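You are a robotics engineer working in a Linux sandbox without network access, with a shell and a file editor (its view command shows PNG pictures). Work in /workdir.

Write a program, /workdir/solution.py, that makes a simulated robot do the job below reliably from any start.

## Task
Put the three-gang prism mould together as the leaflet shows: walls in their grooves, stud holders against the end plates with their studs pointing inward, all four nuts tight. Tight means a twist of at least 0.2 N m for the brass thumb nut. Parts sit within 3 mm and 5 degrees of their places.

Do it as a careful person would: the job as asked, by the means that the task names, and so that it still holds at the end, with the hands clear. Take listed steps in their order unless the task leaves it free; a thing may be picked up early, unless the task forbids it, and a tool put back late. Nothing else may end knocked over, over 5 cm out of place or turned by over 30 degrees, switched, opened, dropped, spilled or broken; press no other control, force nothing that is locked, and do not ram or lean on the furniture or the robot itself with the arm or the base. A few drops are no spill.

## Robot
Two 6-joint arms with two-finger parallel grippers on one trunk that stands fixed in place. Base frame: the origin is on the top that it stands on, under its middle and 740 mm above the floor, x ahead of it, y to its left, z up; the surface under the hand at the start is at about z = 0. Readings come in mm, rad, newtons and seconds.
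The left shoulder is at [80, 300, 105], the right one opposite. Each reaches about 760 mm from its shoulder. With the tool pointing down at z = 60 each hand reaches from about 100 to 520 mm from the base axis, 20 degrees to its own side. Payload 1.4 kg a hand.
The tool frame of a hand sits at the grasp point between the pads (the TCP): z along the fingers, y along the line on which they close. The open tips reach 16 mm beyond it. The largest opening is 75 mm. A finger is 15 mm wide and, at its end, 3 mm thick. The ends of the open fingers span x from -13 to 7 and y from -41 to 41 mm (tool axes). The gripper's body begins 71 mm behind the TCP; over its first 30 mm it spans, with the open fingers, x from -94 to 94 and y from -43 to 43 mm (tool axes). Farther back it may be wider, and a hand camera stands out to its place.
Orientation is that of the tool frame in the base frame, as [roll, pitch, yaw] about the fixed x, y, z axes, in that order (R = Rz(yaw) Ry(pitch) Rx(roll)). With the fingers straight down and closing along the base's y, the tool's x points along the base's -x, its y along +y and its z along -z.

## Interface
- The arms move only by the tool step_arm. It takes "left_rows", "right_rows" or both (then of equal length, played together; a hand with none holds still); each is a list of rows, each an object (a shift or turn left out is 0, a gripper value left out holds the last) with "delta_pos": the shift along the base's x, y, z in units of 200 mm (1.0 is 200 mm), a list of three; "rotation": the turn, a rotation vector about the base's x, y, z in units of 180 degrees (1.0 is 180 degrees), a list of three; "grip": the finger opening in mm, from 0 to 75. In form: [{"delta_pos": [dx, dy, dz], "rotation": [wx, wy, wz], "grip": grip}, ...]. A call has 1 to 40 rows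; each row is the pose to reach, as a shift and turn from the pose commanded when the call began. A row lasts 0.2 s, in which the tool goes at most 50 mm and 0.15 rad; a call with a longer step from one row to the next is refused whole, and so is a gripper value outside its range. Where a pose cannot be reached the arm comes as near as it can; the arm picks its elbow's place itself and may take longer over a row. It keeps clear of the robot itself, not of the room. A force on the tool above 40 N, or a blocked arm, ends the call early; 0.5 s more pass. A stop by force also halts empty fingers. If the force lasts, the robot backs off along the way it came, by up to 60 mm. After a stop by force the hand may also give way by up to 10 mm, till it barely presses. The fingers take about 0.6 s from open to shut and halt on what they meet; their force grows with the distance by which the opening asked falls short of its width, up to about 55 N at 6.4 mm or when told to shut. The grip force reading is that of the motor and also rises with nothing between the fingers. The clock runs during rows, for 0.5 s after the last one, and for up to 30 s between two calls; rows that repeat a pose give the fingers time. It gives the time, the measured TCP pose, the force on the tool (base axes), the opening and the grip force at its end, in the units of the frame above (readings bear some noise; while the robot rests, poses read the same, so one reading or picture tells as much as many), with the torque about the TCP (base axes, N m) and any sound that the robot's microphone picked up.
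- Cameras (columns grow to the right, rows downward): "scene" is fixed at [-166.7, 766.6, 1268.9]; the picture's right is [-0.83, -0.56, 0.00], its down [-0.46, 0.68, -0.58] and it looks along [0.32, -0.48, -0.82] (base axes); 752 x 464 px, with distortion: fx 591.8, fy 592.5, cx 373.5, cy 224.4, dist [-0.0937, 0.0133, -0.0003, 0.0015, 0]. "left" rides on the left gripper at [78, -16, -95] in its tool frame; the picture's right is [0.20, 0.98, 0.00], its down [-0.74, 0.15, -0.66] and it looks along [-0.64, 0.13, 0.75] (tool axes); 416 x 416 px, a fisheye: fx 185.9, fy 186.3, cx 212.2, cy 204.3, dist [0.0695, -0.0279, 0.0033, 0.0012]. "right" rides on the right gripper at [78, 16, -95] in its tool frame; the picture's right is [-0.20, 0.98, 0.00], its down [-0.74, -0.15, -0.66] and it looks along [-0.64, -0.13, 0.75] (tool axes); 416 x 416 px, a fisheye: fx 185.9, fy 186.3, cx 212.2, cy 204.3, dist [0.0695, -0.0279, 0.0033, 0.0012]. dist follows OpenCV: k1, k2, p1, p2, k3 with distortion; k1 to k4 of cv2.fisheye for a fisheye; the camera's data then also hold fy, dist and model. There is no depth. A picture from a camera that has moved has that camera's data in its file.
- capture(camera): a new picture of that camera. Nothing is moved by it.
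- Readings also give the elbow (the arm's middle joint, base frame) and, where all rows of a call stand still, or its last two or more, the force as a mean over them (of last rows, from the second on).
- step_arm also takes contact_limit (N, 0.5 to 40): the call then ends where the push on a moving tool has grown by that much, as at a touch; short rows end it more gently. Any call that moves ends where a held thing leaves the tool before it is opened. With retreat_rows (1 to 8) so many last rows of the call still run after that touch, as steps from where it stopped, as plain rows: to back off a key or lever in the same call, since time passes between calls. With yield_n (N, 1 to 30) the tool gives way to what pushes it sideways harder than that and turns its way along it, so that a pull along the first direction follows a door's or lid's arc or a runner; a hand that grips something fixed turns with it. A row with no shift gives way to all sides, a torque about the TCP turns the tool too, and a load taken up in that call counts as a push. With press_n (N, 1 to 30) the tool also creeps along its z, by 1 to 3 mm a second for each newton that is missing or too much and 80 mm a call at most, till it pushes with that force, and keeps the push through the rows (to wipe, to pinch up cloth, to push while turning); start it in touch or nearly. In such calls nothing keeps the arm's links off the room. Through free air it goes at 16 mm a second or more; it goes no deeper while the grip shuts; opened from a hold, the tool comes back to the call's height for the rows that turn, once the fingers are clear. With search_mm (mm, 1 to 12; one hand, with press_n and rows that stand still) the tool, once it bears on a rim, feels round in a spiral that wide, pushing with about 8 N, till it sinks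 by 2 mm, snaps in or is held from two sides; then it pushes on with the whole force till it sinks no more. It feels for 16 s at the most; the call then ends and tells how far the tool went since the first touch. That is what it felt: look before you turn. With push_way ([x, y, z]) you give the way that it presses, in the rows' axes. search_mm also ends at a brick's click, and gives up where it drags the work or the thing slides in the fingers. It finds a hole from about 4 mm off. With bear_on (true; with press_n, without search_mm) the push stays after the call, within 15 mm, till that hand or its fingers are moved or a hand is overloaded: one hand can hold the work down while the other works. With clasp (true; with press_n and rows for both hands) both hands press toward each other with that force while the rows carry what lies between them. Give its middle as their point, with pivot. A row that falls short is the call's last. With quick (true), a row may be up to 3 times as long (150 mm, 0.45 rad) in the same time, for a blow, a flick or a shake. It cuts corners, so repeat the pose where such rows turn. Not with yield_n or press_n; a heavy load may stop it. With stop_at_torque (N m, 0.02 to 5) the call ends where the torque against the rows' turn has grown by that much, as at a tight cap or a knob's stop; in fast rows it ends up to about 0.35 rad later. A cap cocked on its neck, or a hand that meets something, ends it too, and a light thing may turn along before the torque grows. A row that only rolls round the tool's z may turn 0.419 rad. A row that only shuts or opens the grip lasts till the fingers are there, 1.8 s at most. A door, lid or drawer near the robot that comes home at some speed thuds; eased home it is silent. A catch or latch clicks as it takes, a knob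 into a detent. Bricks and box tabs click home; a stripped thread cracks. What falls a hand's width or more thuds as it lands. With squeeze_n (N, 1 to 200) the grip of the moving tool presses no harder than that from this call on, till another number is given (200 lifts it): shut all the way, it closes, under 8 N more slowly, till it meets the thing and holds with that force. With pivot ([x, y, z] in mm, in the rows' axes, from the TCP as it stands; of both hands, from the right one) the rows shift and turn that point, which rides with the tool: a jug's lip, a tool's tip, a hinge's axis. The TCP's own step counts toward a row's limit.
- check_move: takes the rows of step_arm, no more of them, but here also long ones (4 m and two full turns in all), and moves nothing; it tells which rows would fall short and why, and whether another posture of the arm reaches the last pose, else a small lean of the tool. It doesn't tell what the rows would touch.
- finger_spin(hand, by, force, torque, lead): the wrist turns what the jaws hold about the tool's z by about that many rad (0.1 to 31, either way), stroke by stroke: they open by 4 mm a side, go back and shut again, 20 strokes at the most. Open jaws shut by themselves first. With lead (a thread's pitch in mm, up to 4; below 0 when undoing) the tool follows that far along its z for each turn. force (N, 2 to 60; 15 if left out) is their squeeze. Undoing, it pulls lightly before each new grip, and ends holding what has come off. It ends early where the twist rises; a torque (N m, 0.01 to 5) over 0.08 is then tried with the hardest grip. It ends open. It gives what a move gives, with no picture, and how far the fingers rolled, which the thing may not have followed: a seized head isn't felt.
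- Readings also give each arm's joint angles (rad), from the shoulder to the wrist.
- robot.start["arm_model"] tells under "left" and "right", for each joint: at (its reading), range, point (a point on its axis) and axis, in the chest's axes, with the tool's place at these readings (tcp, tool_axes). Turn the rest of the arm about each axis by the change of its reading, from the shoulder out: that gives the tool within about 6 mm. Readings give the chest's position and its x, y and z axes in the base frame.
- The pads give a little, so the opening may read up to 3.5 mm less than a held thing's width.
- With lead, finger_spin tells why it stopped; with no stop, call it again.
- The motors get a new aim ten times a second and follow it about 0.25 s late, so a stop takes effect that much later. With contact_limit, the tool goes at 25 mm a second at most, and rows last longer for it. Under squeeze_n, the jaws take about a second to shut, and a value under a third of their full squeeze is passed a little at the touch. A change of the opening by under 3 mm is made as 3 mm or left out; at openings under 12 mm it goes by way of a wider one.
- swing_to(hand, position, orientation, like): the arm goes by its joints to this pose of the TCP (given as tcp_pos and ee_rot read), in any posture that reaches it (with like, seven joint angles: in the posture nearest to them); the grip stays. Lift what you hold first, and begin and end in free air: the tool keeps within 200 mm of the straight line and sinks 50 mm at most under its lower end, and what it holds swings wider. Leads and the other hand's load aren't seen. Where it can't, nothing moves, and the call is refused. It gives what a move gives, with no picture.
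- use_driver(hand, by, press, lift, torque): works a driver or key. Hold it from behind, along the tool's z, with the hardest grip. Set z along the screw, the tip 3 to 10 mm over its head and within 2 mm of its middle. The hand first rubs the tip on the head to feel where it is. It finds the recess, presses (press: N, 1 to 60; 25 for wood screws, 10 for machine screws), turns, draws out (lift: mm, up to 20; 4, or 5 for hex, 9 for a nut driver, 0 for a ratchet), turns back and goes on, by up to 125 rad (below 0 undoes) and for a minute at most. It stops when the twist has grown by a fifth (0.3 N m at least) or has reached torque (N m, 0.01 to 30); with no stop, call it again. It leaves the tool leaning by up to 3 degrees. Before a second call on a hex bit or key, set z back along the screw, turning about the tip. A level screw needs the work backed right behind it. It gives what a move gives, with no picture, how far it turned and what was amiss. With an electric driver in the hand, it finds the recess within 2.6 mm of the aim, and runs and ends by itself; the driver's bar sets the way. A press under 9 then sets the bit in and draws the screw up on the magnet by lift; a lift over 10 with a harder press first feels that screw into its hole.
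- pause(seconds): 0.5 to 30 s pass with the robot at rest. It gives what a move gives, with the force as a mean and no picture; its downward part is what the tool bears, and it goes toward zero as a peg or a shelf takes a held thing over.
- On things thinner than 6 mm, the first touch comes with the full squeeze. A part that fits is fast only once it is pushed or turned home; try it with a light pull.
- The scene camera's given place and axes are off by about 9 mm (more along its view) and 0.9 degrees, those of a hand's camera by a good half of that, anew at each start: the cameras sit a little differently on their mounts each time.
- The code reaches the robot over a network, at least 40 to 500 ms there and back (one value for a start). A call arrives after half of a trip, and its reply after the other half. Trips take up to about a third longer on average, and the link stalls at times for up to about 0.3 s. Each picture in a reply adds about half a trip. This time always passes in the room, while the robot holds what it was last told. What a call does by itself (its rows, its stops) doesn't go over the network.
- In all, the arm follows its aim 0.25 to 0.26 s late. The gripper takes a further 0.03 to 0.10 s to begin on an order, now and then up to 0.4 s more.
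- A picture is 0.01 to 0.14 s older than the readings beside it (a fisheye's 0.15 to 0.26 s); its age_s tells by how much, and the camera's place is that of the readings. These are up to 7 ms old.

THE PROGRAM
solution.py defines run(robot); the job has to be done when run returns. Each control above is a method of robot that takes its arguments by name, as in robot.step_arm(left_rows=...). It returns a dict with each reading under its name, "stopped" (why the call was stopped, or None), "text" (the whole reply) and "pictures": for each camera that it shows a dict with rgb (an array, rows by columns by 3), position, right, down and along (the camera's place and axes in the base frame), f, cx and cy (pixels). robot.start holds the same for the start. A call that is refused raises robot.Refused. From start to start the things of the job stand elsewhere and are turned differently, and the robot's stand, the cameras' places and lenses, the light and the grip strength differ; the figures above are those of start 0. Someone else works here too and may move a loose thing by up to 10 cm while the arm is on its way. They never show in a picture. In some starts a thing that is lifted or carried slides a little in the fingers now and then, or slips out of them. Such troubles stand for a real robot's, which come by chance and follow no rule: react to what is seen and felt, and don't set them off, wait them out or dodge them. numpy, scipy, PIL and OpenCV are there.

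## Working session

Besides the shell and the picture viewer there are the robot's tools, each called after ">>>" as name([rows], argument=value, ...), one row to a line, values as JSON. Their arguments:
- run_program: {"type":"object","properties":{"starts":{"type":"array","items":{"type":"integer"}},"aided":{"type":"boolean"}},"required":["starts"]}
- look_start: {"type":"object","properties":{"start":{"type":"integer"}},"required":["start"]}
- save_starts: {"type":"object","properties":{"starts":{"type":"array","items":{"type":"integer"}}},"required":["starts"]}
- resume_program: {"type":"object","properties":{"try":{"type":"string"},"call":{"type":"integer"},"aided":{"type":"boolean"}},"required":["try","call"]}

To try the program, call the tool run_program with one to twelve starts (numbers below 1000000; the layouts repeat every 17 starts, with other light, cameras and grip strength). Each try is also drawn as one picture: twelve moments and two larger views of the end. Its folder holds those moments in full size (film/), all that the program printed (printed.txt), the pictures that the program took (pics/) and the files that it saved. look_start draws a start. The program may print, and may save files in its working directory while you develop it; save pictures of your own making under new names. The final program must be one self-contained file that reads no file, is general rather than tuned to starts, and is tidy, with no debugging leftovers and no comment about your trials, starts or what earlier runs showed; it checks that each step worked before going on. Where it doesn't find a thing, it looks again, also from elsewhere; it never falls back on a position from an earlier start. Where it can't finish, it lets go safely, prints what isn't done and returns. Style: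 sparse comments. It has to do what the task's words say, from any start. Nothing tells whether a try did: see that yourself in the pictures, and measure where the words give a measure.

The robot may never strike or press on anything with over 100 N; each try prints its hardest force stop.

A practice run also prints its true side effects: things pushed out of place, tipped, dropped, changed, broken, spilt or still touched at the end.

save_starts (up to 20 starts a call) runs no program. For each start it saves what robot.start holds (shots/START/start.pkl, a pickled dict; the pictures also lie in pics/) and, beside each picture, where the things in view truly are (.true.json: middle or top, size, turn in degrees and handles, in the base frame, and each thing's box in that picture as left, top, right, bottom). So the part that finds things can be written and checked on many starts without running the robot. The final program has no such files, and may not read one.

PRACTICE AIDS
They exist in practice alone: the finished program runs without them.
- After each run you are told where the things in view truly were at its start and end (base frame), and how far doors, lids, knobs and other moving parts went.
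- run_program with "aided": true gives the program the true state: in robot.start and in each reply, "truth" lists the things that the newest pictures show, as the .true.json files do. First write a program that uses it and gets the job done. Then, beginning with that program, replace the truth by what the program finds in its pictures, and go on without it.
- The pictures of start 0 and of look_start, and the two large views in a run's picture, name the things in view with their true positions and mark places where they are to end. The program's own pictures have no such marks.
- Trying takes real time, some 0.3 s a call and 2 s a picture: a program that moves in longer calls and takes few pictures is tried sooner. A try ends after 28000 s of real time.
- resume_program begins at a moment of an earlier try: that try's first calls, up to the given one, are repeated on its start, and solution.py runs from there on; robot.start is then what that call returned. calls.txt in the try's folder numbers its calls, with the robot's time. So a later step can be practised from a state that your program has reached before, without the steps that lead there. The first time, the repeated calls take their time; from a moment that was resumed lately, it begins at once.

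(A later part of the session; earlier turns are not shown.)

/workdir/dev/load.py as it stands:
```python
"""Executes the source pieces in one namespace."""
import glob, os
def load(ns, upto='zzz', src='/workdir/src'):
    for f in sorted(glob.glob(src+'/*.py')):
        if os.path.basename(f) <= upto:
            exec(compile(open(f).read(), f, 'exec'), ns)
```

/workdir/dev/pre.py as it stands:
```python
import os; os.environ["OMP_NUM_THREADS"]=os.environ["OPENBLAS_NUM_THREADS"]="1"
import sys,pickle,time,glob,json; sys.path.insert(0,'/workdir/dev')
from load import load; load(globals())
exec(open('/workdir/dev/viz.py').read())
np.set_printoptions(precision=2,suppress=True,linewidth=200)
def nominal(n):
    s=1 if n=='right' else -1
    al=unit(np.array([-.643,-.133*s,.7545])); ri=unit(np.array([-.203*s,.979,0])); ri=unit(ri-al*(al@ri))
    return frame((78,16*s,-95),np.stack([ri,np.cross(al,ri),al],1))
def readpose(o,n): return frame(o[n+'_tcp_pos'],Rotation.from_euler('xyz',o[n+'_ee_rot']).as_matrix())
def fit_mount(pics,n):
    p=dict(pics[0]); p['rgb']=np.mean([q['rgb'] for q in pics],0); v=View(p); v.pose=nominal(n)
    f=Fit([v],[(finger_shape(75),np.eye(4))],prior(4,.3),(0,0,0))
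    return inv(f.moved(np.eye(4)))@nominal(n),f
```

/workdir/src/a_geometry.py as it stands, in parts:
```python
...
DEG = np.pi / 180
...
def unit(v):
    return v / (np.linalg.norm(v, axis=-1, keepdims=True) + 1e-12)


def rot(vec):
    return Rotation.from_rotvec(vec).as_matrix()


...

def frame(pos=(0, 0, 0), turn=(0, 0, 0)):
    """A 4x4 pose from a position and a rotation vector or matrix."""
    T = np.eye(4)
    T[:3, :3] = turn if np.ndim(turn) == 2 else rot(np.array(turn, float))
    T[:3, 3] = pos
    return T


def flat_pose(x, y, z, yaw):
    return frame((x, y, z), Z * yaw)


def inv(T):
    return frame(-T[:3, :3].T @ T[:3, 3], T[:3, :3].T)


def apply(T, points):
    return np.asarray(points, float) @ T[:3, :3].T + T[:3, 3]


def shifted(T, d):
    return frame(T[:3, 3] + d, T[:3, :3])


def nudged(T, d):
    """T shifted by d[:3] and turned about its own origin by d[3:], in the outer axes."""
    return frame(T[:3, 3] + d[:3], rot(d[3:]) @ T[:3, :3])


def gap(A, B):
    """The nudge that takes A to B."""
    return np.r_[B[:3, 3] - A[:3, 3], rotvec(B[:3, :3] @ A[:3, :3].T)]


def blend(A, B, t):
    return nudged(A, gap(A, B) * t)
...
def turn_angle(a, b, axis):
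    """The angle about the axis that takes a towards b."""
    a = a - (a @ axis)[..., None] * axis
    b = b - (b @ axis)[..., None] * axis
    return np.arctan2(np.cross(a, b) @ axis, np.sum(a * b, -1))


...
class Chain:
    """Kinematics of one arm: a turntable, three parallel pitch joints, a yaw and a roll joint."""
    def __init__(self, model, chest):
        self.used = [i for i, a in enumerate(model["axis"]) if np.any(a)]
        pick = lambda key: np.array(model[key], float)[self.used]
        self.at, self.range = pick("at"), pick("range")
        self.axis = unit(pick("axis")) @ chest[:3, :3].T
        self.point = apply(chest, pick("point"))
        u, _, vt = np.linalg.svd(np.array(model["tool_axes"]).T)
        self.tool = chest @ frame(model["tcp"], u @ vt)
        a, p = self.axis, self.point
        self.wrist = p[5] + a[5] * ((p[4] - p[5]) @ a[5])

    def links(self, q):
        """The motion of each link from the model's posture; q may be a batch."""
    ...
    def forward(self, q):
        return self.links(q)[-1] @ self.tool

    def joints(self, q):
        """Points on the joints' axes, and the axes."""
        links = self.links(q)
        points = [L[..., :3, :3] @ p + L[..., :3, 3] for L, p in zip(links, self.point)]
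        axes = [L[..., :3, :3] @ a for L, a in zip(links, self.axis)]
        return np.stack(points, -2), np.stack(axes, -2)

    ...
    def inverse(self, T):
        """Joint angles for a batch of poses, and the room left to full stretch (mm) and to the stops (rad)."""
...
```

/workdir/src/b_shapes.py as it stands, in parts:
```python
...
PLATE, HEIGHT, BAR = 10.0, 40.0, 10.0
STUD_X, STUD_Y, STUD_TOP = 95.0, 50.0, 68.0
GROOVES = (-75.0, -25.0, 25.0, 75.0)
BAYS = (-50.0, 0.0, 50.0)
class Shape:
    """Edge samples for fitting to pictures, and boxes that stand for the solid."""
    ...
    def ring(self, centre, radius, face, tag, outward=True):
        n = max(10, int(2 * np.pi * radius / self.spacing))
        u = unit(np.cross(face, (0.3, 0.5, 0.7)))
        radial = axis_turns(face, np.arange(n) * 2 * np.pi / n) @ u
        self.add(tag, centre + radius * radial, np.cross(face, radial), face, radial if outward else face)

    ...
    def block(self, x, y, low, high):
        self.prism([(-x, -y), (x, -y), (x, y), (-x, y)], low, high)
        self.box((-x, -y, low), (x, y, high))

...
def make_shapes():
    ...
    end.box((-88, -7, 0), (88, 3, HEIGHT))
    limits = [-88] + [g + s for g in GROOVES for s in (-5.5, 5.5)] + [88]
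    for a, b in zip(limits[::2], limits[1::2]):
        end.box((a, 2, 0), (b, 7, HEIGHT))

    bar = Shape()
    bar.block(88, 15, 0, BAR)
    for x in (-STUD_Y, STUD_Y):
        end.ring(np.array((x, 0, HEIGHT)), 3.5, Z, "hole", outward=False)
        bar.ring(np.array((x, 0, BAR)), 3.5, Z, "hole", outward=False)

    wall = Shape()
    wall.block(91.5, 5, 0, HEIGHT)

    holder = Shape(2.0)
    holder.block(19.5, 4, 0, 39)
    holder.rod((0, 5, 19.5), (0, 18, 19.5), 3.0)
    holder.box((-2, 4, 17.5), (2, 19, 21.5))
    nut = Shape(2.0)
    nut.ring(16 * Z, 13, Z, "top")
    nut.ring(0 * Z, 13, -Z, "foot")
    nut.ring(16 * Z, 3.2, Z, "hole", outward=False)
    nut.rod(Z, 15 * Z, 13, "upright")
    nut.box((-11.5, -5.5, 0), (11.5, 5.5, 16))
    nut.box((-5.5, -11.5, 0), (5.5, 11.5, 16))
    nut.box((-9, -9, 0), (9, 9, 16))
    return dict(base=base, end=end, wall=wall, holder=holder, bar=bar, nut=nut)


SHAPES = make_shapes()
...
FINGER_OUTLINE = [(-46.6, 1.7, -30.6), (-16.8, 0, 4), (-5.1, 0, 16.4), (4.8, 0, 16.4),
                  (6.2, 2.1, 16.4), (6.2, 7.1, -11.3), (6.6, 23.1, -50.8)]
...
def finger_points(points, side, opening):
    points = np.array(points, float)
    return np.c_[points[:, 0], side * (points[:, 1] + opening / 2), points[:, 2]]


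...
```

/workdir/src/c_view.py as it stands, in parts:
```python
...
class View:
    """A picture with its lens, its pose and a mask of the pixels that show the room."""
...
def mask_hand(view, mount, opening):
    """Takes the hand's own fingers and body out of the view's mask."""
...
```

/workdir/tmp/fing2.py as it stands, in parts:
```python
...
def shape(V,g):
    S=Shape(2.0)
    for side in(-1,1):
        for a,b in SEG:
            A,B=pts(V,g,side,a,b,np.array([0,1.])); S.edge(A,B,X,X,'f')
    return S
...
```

View /workdir/tmp/a.png

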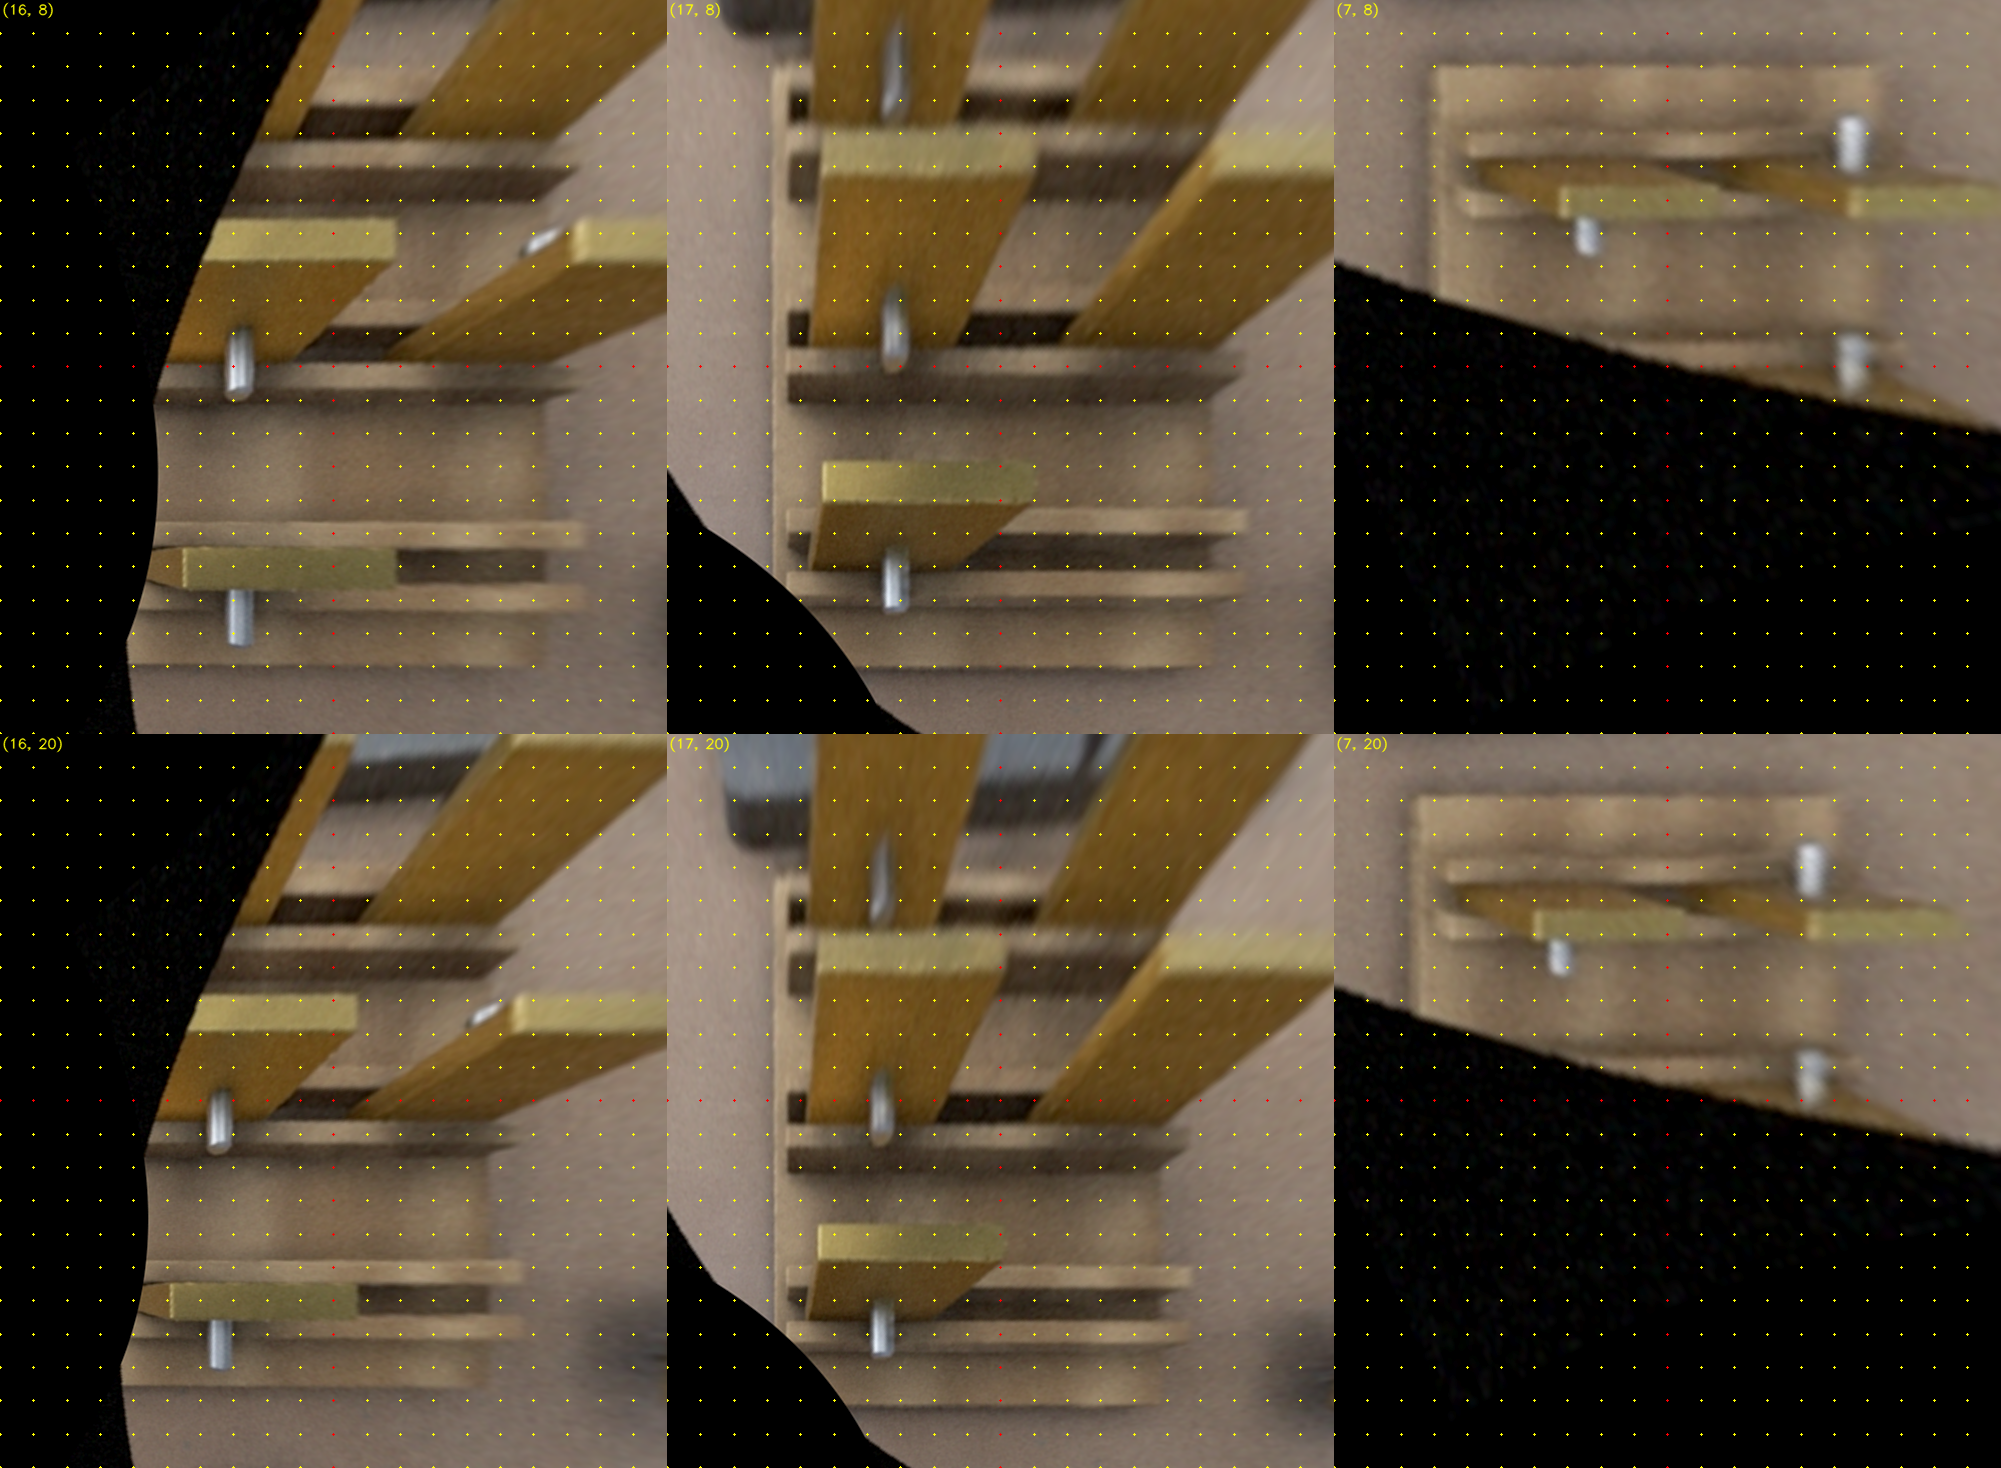

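```bash
cd /workdir; python3 - <<'E'
import re
p='src/a_geometry.py'; s=open(p).read()
a=s.index('def frame('); b=s.index('def nudged(')
s=s[:a]+'''def frame(pos=(0, 0, 0), turn=(0, 0, 0)):
    """A 4x4 pose from a position and a rotation vector or matrix."""
    T = np.eye(4)
    T[:3, :3] = turn if np.ndim(turn) == 2 else rot(np.array(turn, float))
    T[:3, 3] = pos
    return T


def flat_pose(x, y, z, yaw):
    return frame((x, y, z), Z * yaw)


def inv(T):
    return frame(-T[:3, :3].T @ T[:3, 3], T[:3, :3].T)


def apply(T, points):
    """Points moved by a pose, or by each pose of a batch."""
    points = np.asarray(points, float)
    origin = T[..., :3, 3] if points.ndim == 1 or T.ndim == 2 else T[..., None, :3, 3]
    return points @ np.swapaxes(T[..., :3, :3], -1, -2) + origin


def shifted(T, d):
    T = np.array(T)
    T[..., :3, 3] += d
    return T


def turned(T, point, vec):
    """T turned about a point."""
    return frame(point, vec) @ frame(-np.asarray(point, float)) @ T


'''+s[b:]
open(p,'w').write(s)

p='src/b_shapes.py'; s=open(p).read()
s=s.replace("end.ring(np.array((x, 0, HEIGHT)), 3.5,","end.ring(np.array((x, 0, HEIGHT)), 3.6,").replace("bar.ring(np.array((x, 0, BAR)), 3.5,","bar.ring(np.array((x, 0, BAR)), 3.6,")
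s=s.replace('''    return dict(base=base, end=end, wall=wall, holder=holder, bar=bar, nut=nut)
''','''
    rack = Shape(4.0)
    rack.block(64, 90, 0, 8)
    for slot in (-60, 0, 60):
        for y in (slot - 7.5, slot + 7.5):
            rack.box((-64, y - 3, 8), (64, y + 3, 16))

    leaflet = Shape(10.0)
    leaflet.block(210, 150, -3, 0)
    leaflet.box((-210, -150, -90), (210, 150, 0))
    return dict(base=base, end=end, wall=wall, holder=holder, bar=bar, nut=nut, rack=rack, leaflet=leaflet)
''')
open(p,'w').write(s)
E
cat > src/d_arm.py <<'E'


# ---------------------------------------------------------------- one arm

DOWN = np.diag([-1.0, 1.0, -1.0])
STIFFNESS = np.array([80.0, 80.0, 80.0, 10.0, 10.0, 10.0])
FRICTION = np.array([6, 11, 10, 7, 7, 7]) / 1000
# Joint offsets (rad), give of the four loaded joints (rad per N m) and shift of the arm's foot (mm).
ERROR_MEAN = np.r_[np.zeros(6), 0.0015, 0.008, 0.011, 0.015, np.zeros(3)]
ERROR_SPREAD = np.r_[0.02, 0.02, 0.03, 0.045, 0.035, 0.035, 0.002, 0.004, 0.008, 0.01, 8, 5, 6]


def camera_mount(name):
    side = 1 if name == "right" else -1
    along = unit(np.array([-0.643, -0.133 * side, 0.7545]))
    right = np.array([-0.203 * side, 0.979, 0])
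    right = unit(right - along * (along @ right))
    return frame((78, 16 * side, -95), np.stack([right, np.cross(along, right), along], 1))


class Arm:
    """Moves an arm by its joints, and corrects its readings by a model of its errors that pictures teach."""

    def __init__(self, robot, name):
        self.robot, self.name = robot, name
        self.side = 1 if name == "left" else -1
        chest = frame(robot.start["chest position"], np.array(robot.start["chest axes"], float).T)
        self.chain = Chain(robot.start["arm_model"][name], chest)
        self.error = ERROR_MEAN.copy()
        self.mount = camera_mount(name)
        self.load = (0.0, np.zeros(3))
        self.opening = 75.0
        self.note(robot.start)
        self.aim = self.q.copy()

    def note(self, reply):
        read = lambda key: reply[self.name + key]
        pose = frame(read("_tcp_pos"), Rotation.from_euler("xyz", read("_ee_rot")).as_matrix())
        self.q = self.chain.inverse(pose)[0]
        self.width, self.force = read("_gripper_width"), np.array(read("_contact_force"), float)
        self.reply = reply

    def torques(self, q, own=True):
        """Gravity's torque on each joint (N m) from the load and, if asked, the arm's own weight."""
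        points, axes = self.chain.joints(q)
        tool = self.chain.forward(q)
        weights = [(apply(tool, self.load[1]), self.load[0], 6)]
        if own:
            weights += [(points[..., 1:3, :].mean(-2), 1.2, 2), (points[..., 2:4, :].mean(-2), 1.0, 3), (points[..., 3, :], 0.45, 4),
                        (apply(tool, (-44, 0, -166)), 0.4, 5), (apply(tool, (-35, 0, -100)), 0.9, 6)]
        return sum(np.sum(axes * np.cross(at[..., None, :] - points, -0.00981 * mass * Z), -1) * (np.arange(6) < borne)
                   for at, mass, borne in weights)

    def bend(self, q):
        return self.error[:6] + np.r_[0, self.error[6:10], 0] * self.torques(q)

    def pose(self, q=None):
        """Where the tool truly is at these readings of the joints."""
        q = self.q if q is None else q
        return shifted(self.chain.forward(q + self.bend(q)), self.error[10:])

    def solve(self, T):
        """Joint readings for a batch of tool poses, and the room (rad) that is left to the joints' stops."""
        true, stretch, _ = self.chain.inverse(shifted(T, -self.error[10:]))
        q = true - self.bend(true - self.bend(true))
        low, high = self.chain.range.T
        low = np.maximum(low, np.where(np.arange(6) == 2, self.chain.straight + 0.2, low))
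        room = np.minimum(q - low, high - q).min(-1)
        return q, np.where(stretch > 1, room, stretch / 200 - 0.2)

    def aim_for(self, q):
        """The command under which the joints come to these readings with the load."""
        return q - self.torques(q, own=False) / STIFFNESS

    def play(self, aims, grip=None, **options):
        """Commands these joint angles, one to a row; False if the robot stopped short."""
        if grip is not None:
            self.opening = grip
        aims = np.atleast_2d(aims)
        while len(aims):
            start = self.chain.forward(self.aim)
            steps = np.array([gap(start, T) for T in self.chain.forward(aims[:40])])
            steps = steps[:max(1, np.argmax(np.r_[np.linalg.norm(steps[:, 3:], axis=1) > 2.8, True]))]
            rows = [dict(delta_pos=list(d[:3] / 200), rotation=list(d[3:] / np.pi)) for d in steps]
            if grip is not None:
                rows[0]["grip"] = float(grip)
            self.note(self.robot.step_arm(**{self.name + "_rows": rows}, **options))
            self.aim, aims = aims[len(steps) - 1], aims[len(steps):]
            if self.reply["stopped"]:
                self.aim = self.aim_for(self.q)
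                return False
        return True

    def glide(self, aims, speed=200.0, rest=0, **options):
        """Commands a path through these joint angles that starts and ends gently (speed in mm/s)."""
        knots = np.vstack([self.aim, aims])
        t = np.linspace(0, len(knots) - 1, 20 * len(knots))
        path = np.stack([np.interp(t, np.arange(len(knots)), column) for column in knots.T], 1)
        poses = self.chain.forward(path)
        shift = np.linalg.norm(np.diff(poses[:, :3, 3], axis=0), axis=1)
        turn = np.linalg.norm(np.diff(poses[:, :3, :3], axis=0), axis=(1, 2)) / np.sqrt(2)
        length = np.r_[0, np.cumsum(np.maximum(shift, 310 * turn) + 1e-9)]
        count = int(np.ceil(length[-1] / (0.2 * speed))) + (2 if length[-1] > 0.2 * speed else 0)
        pace = np.minimum(1, np.minimum(np.arange(count) + 0.6, np.arange(count)[::-1] + 0.6) / 2)
        marks = np.cumsum(pace) / pace.sum() * length[-1]
        rows = np.stack([np.interp(marks, length, column) for column in path.T], 1)
        return self.play(np.vstack([rows] + [rows[-1]] * rest), **options)

    def grip(self, opening, rows=3, **options):
        return self.play([self.aim] * rows, opening, **options)

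    def look(self):
        view = View(self.robot.capture(camera=self.name)["pictures"][self.name])
        view.pose = self.pose() @ self.mount
        mask_hand(view, self.mount, self.width)
        return view
E
python3 - <<'E'
p='/workdir/src/a_geometry.py'; s=open(p).read()
s=s.replace('''        self.wrist = p[5] + a[5] * ((p[4] - p[5]) @ a[5])
''','''        self.wrist = p[5] + a[5] * ((p[4] - p[5]) @ a[5])
        self.straight = self.at[2] - turn_angle(p[2] - p[1], p[3] - p[2], a[1])
''')
open(p,'w').write(s)
E
cat > src/e_plan.py <<'E'


# ---------------------------------------------------------------- room to move, grasps

def hand_balls(name, opening):
    """Centres and radii of balls that cover the hand, in the tool's frame."""
    levels = [(16.5, -5, 2.3), (11, -10, 3.3), (5, -16, 4.4), (-3, -23, 5.8), (-11, -30, 7.3), (-20, -38, 11), (-30, -46, 15),
              (-40, -55, 19), (-50, -64, 23)]
    finger = [(x, t, z) for z, far, thick in levels for x in np.linspace(far, 6.4, int((6.4 - far) / 7) + 2) for t in (0, thick)]
    balls = [np.c_[finger_points(finger, side, opening), np.zeros(len(finger))] for side in (-1, 1)]
    y = camera_mount(name)[1, 3]
    body = [(x, y, -74, 18) for x in (-82, -60, -38, -14) for y in (-33, -11, 11, 33)]
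    body += [(80, y, -100, 28), (50, 0.7 * y, -115, 18), (20, 0.4 * y, -125, 18), (-44, 0, -110, 42), (-44, 0, -155, 42), (-44, 0, -205, 62)]
    return np.vstack(balls + [body])


def part_balls(kind, radius):
    """Balls of this radius over a part's boxes."""
    grids = [np.stack(np.meshgrid(*[np.linspace(a, b, int((b - a) / 13) + 2) for a, b in box.T]), -1).reshape(-1, 3)
             for box in SHAPES[kind].boxes]
    points = np.vstack(grids)
    return np.c_[points, np.full(len(points), radius)]


def clearance(centres, radii, obstacles, floor=True):
    """For each set of balls in a batch, the least distance (up to 30 mm) to the table and the obstacles."""
    least = np.minimum((centres[..., 2] - radii).min(-1), 30) if floor else np.full(centres.shape[:-2], 30.0)
    flat, radii = centres.reshape(-1, 3), np.broadcast_to(radii, centres.shape[:-1]).ravel()
    owner = np.repeat(np.arange(least.size), centres.shape[-2])
    least = np.array(least).ravel()
    low, high = flat.min(0) - 95, flat.max(0) + 95
    for boxes, T in obstacles:
        corners = apply(T, boxes.mean((0, 1))) + np.outer((-1, 1), np.abs(T[:3, :3]) @ np.ptp(boxes, axis=(0, 1)))
        if (corners[0] > high).any() or (corners[1] < low).any():
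            continue
        local = apply(inv(T), flat)
        outside = np.maximum(boxes[:, 0].min(0) - local, local - boxes[:, 1].max(0)).max(1)
        near = np.flatnonzero(outside - radii < least[owner])
        d = np.maximum(boxes[:, 0] - local[near, None], local[near, None] - boxes[:, 1])
        distance = np.linalg.norm(np.maximum(d, 0), axis=-1) + np.minimum(d.max(-1), 0)
        np.minimum.at(least, owner[near], distance.min(1) - radii[near])
    return least.reshape(centres.shape[:-2])


def room_for(balls, poses, obstacles, floor=True):
    return clearance(apply(poses, balls[:, :3]), balls[:, 3], obstacles, floor)


class Kind:
    """How a kind of part is held: mass (kg), width between the pads, opening to get round it, height of the
    fingertips over its foot, and how far it is lifted to come free."""

    def __init__(self, mass, width, opening, tips, lift, tilts, shifts=(0,), yaws=(0, 180)):
        self.mass, self.width, self.opening, self.lift = mass, width, opening, lift
        self.grasps, self.costs = [], []
        corners = finger_points(FINGER_OUTLINE[1:4] + [(6.4, 0, 16.4)], 1, 0)
        for yaw in yaws:
            for tilt in tilts:
                for shift in shifts:
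                    R = rot(Y * tilt * DEG) @ DOWN
                    pad = R @ (0, 0, 6 if tips < 20 else 12)
                    at = (shift - pad[0], 0, tips - (corners @ R.T)[:, 2].min())
                    self.grasps.append(frame(turn=Z * yaw * DEG) @ frame(at, R))
                    self.costs.append((tilt / 20) ** 2 + abs(shift) / 8)
        self.grasps, self.costs = np.array(self.grasps), np.array(self.costs)


TILTS = range(-42, 43, 6)
KINDS = dict(end=Kind(0.70, 14, 40, 12, 64, TILTS), wall=Kind(0.57, 10, 34, 12, 48, TILTS),
             holder=Kind(0.11, 8, 28, 28, 46, TILTS, (-5, 0, 5)), bar=Kind(0.40, 30, 52, 2.5, 24, range(-24, 25, 6)),
             nut=Kind(0.07, 26, 46, 4, 16, range(-30, 31, 6), yaws=range(0, 360, 20)))


def seats(kind):
    """The places of a kind of part, in the base plate's frame."""
    if kind == "end":
        return [flat_pose(s * STUD_X, 0, PLATE, s * np.pi / 2) for s in (1, -1)]
    if kind == "wall":
        return [flat_pose(0, y, PLATE, 0) for y in GROOVES]
    if kind == "holder":
        return [flat_pose(s * (STUD_X - 11), y, PLATE, s * np.pi / 2) for s in (1, -1) for y in BAYS]
    if kind == "bar":
        return [flat_pose(s * STUD_X, 0, PLATE + HEIGHT, np.pi / 2) for s in (1, -1)]
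    return [flat_pose(x, y, PLATE + HEIGHT + BAR, 0) for x in (STUD_X, -STUD_X) for y in (STUD_Y, -STUD_Y)]


def hold_costs(arm, kind, pose, obstacles, lift, opening):
    """For each grasp, how awkward it is on a part at this pose and lifted from it; infinite where it cannot be done."""
    K = KINDS[kind]
    tools = pose @ K.grasps
    stack = np.stack([tools, shifted(tools, Z * lift)])
    room = arm.solve(stack)[1].min(0)
    costs = np.full(len(tools), np.inf)
    good = np.flatnonzero(room > 0.04)
    if len(good):
        clear = room_for(hand_balls(arm.name, opening), stack[:, good], obstacles).min(0)
        costs[good] = np.where(clear > 1.5, K.costs[good] + 0.1 / room[good] + 3 / np.maximum(clear, 1.5), np.inf)
    return costs
E
cat > tmp/reach.py <<'E'
exec(open('/workdir/dev/pre.py').read())
V=pickle.load(open('tmp/scenes.pkl','rb'))
class R: pass
def obstacles_of(items): return [(SHAPES[k].boxes,T) for k,T in items]
for s in range(17):
    r=R(); r.start=pickle.load(open(f'shots/{s}/start.pkl','rb')); arms=[Arm(r,n) for n in('left','right')]
    P=V[s][1]; B=[T for k,T,t in P if k=='base'][0]
    if B[1,0]<0: B=B@frame(turn=Z*np.pi)
    leaf=B@frame((0,-120,0),Z*np.pi)@frame(turn=X*60*DEG)@frame((0,150,0))
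    built=[('base',B),('leaflet',leaf)]; out=[]
    t0=time.time()
    for kind in ('end','wall','holder','bar','nut'):
        o=[]
        for S in seats(kind):
            G=B@S; g=G@frame((0,8,0)) if kind=='holder' else G
            line=''
            for a in arms:
                c=np.concatenate([hold_costs(a,kind,g,obstacles_of(built),KINDS[kind].lift,KINDS[kind].width+6)])
                line+=('%s%.0f'%(a.name[0],min(c.min(),9)) if np.isfinite(c.min()) else '--')
            o.append(line); built.append((kind,G))
        out.append(' '.join(o))
    print('%2d'%s,B[:2,3].astype(int),' | '.join(out),round(time.time()-t0,2))
E
python3 tmp/reach.py
```

```text
 0 [385 -34] l1r2 l4r1 | l4r1 l2r1 l1r1 l1r1 | ---- ---- ---- ---- ---- ---- | l1r2 --r1 | l1r2 l2r2 l2r1 --r1 0.86
 1 [401 137] l1-- l1r2 | l1r3 l1r3 l1r4 l1r4 | ---- ---- ---- ---- ---- ---- | l1-- l1r2 | l1-- l2-- l1r2 l1r1 0.88
 2 [366 -28] l1r2 l3r1 | l2r1 l1r1 l1r1 l1r1 | ---- ---- ---- ---- ---- ---- | l1r2 --r1 | l1r2 l1r2 l2r1 l3r1 0.9
 3 [385 -78] l1r1 --r1 | l4r1 l2r1 l1r1 l1r1 | ---- ---- ---- ---- ---- ---- | l1r1 --r1 | l1r1 l1r2 l4r1 --r1 0.9
 4 [323 -59] l1r1 l2r1 | l1r1 l1r1 l1r1 l1r1 | ---- ---- ---- ---- ---- ---- | l1r1 l2r1 | l1r1 l1r1 l2r1 l3r1 1.09
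 5 [366 -35] l1r2 l4r1 | l2r1 l1r1 l1r1 l1r1 | ---- ---- ---- ---- ---- ---- | l1r2 l4r1 | l1r1 l1r2 l2r1 l4r1 0.89
 6 [ 386 -104] l1r1 --r1 | l7r1 l3r1 l2r1 l1r1 | ---- ---- ---- ---- ---- ---- | l1r1 --r1 | l1r1 l2r2 --r1 --r1 0.81
 7 [387 -43] l1r2 l4r1 | l5r1 l2r1 l1r1 l1r1 | ---- ---- ---- ---- ---- ---- | l1r2 --r1 | l1r1 l2r2 l2r1 --r1 0.84
 8 [383  91] l1-- l1r1 | l1r5 l1r2 l1r1 l1r1 | ---- ---- ---- ---- ---- ---- | l1-- l1r1 | l1r4 l1-- l1r1 l2r2 0.84
 9 [328 -38] l1r1 l3r1 | l1r1 l1r1 l1r1 l1r1 | ---- ---- ---- ---- ---- ---- | l1r1 l3r1 | l1r1 l1r2 l2r1 l3r1 1.07
10 [354 -44] l1r1 l3r1 | l2r1 l1r1 l1r1 l1r1 | ---- ---- ---- ---- ---- ---- | l1r1 l3r1 | l1r1 l1r2 l2r1 l4r1 1.05
11 [399 -50] l1r2 l5r1 | l5r2 l2r1 l1r1 l1r1 | ---- ---- ---- ---- ---- ---- | l1r2 --r1 | l1r2 l2r3 l3r1 --r1 0.77
12 [399 -29] l1r2 l5r1 | l4r2 l2r1 l1r1 l1r1 | ---- ---- ---- ---- ---- ---- | l1r2 --r1 | l1r2 l2r3 l2r1 --r1 0.74
13 [349 -23] l1r2 l3r1 | l1r1 l1r1 l1r1 l1r1 | ---- ---- ---- ---- ---- ---- | l1r2 l3r1 | l1r1 l1r2 l2r1 l3r1 0.99
14 [341 -90] l1r1 l4r1 | l3r1 l2r1 l1r1 l1r1 | ---- ---- ---- ---- ---- ---- | l1r1 --r1 | l1r1 l1r1 l3r1 --r1 0.9
15 [356 -41] l1r2 l3r1 | l2r1 l1r1 l1r1 l1r1 | ---- ---- ---- ---- ---- ---- | l1r2 --r1 | l1r1 l1r2 l2r1 l3r1 1.03
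16 [379 -35] l1r2 l3r1 | l2r1 l1r1 l1r1 l1r1 | ---- ---- ---- ---- ---- ---- | l1r2 l3r1 | l1r1 l1r2 l2r1 l5r1 0.88
```

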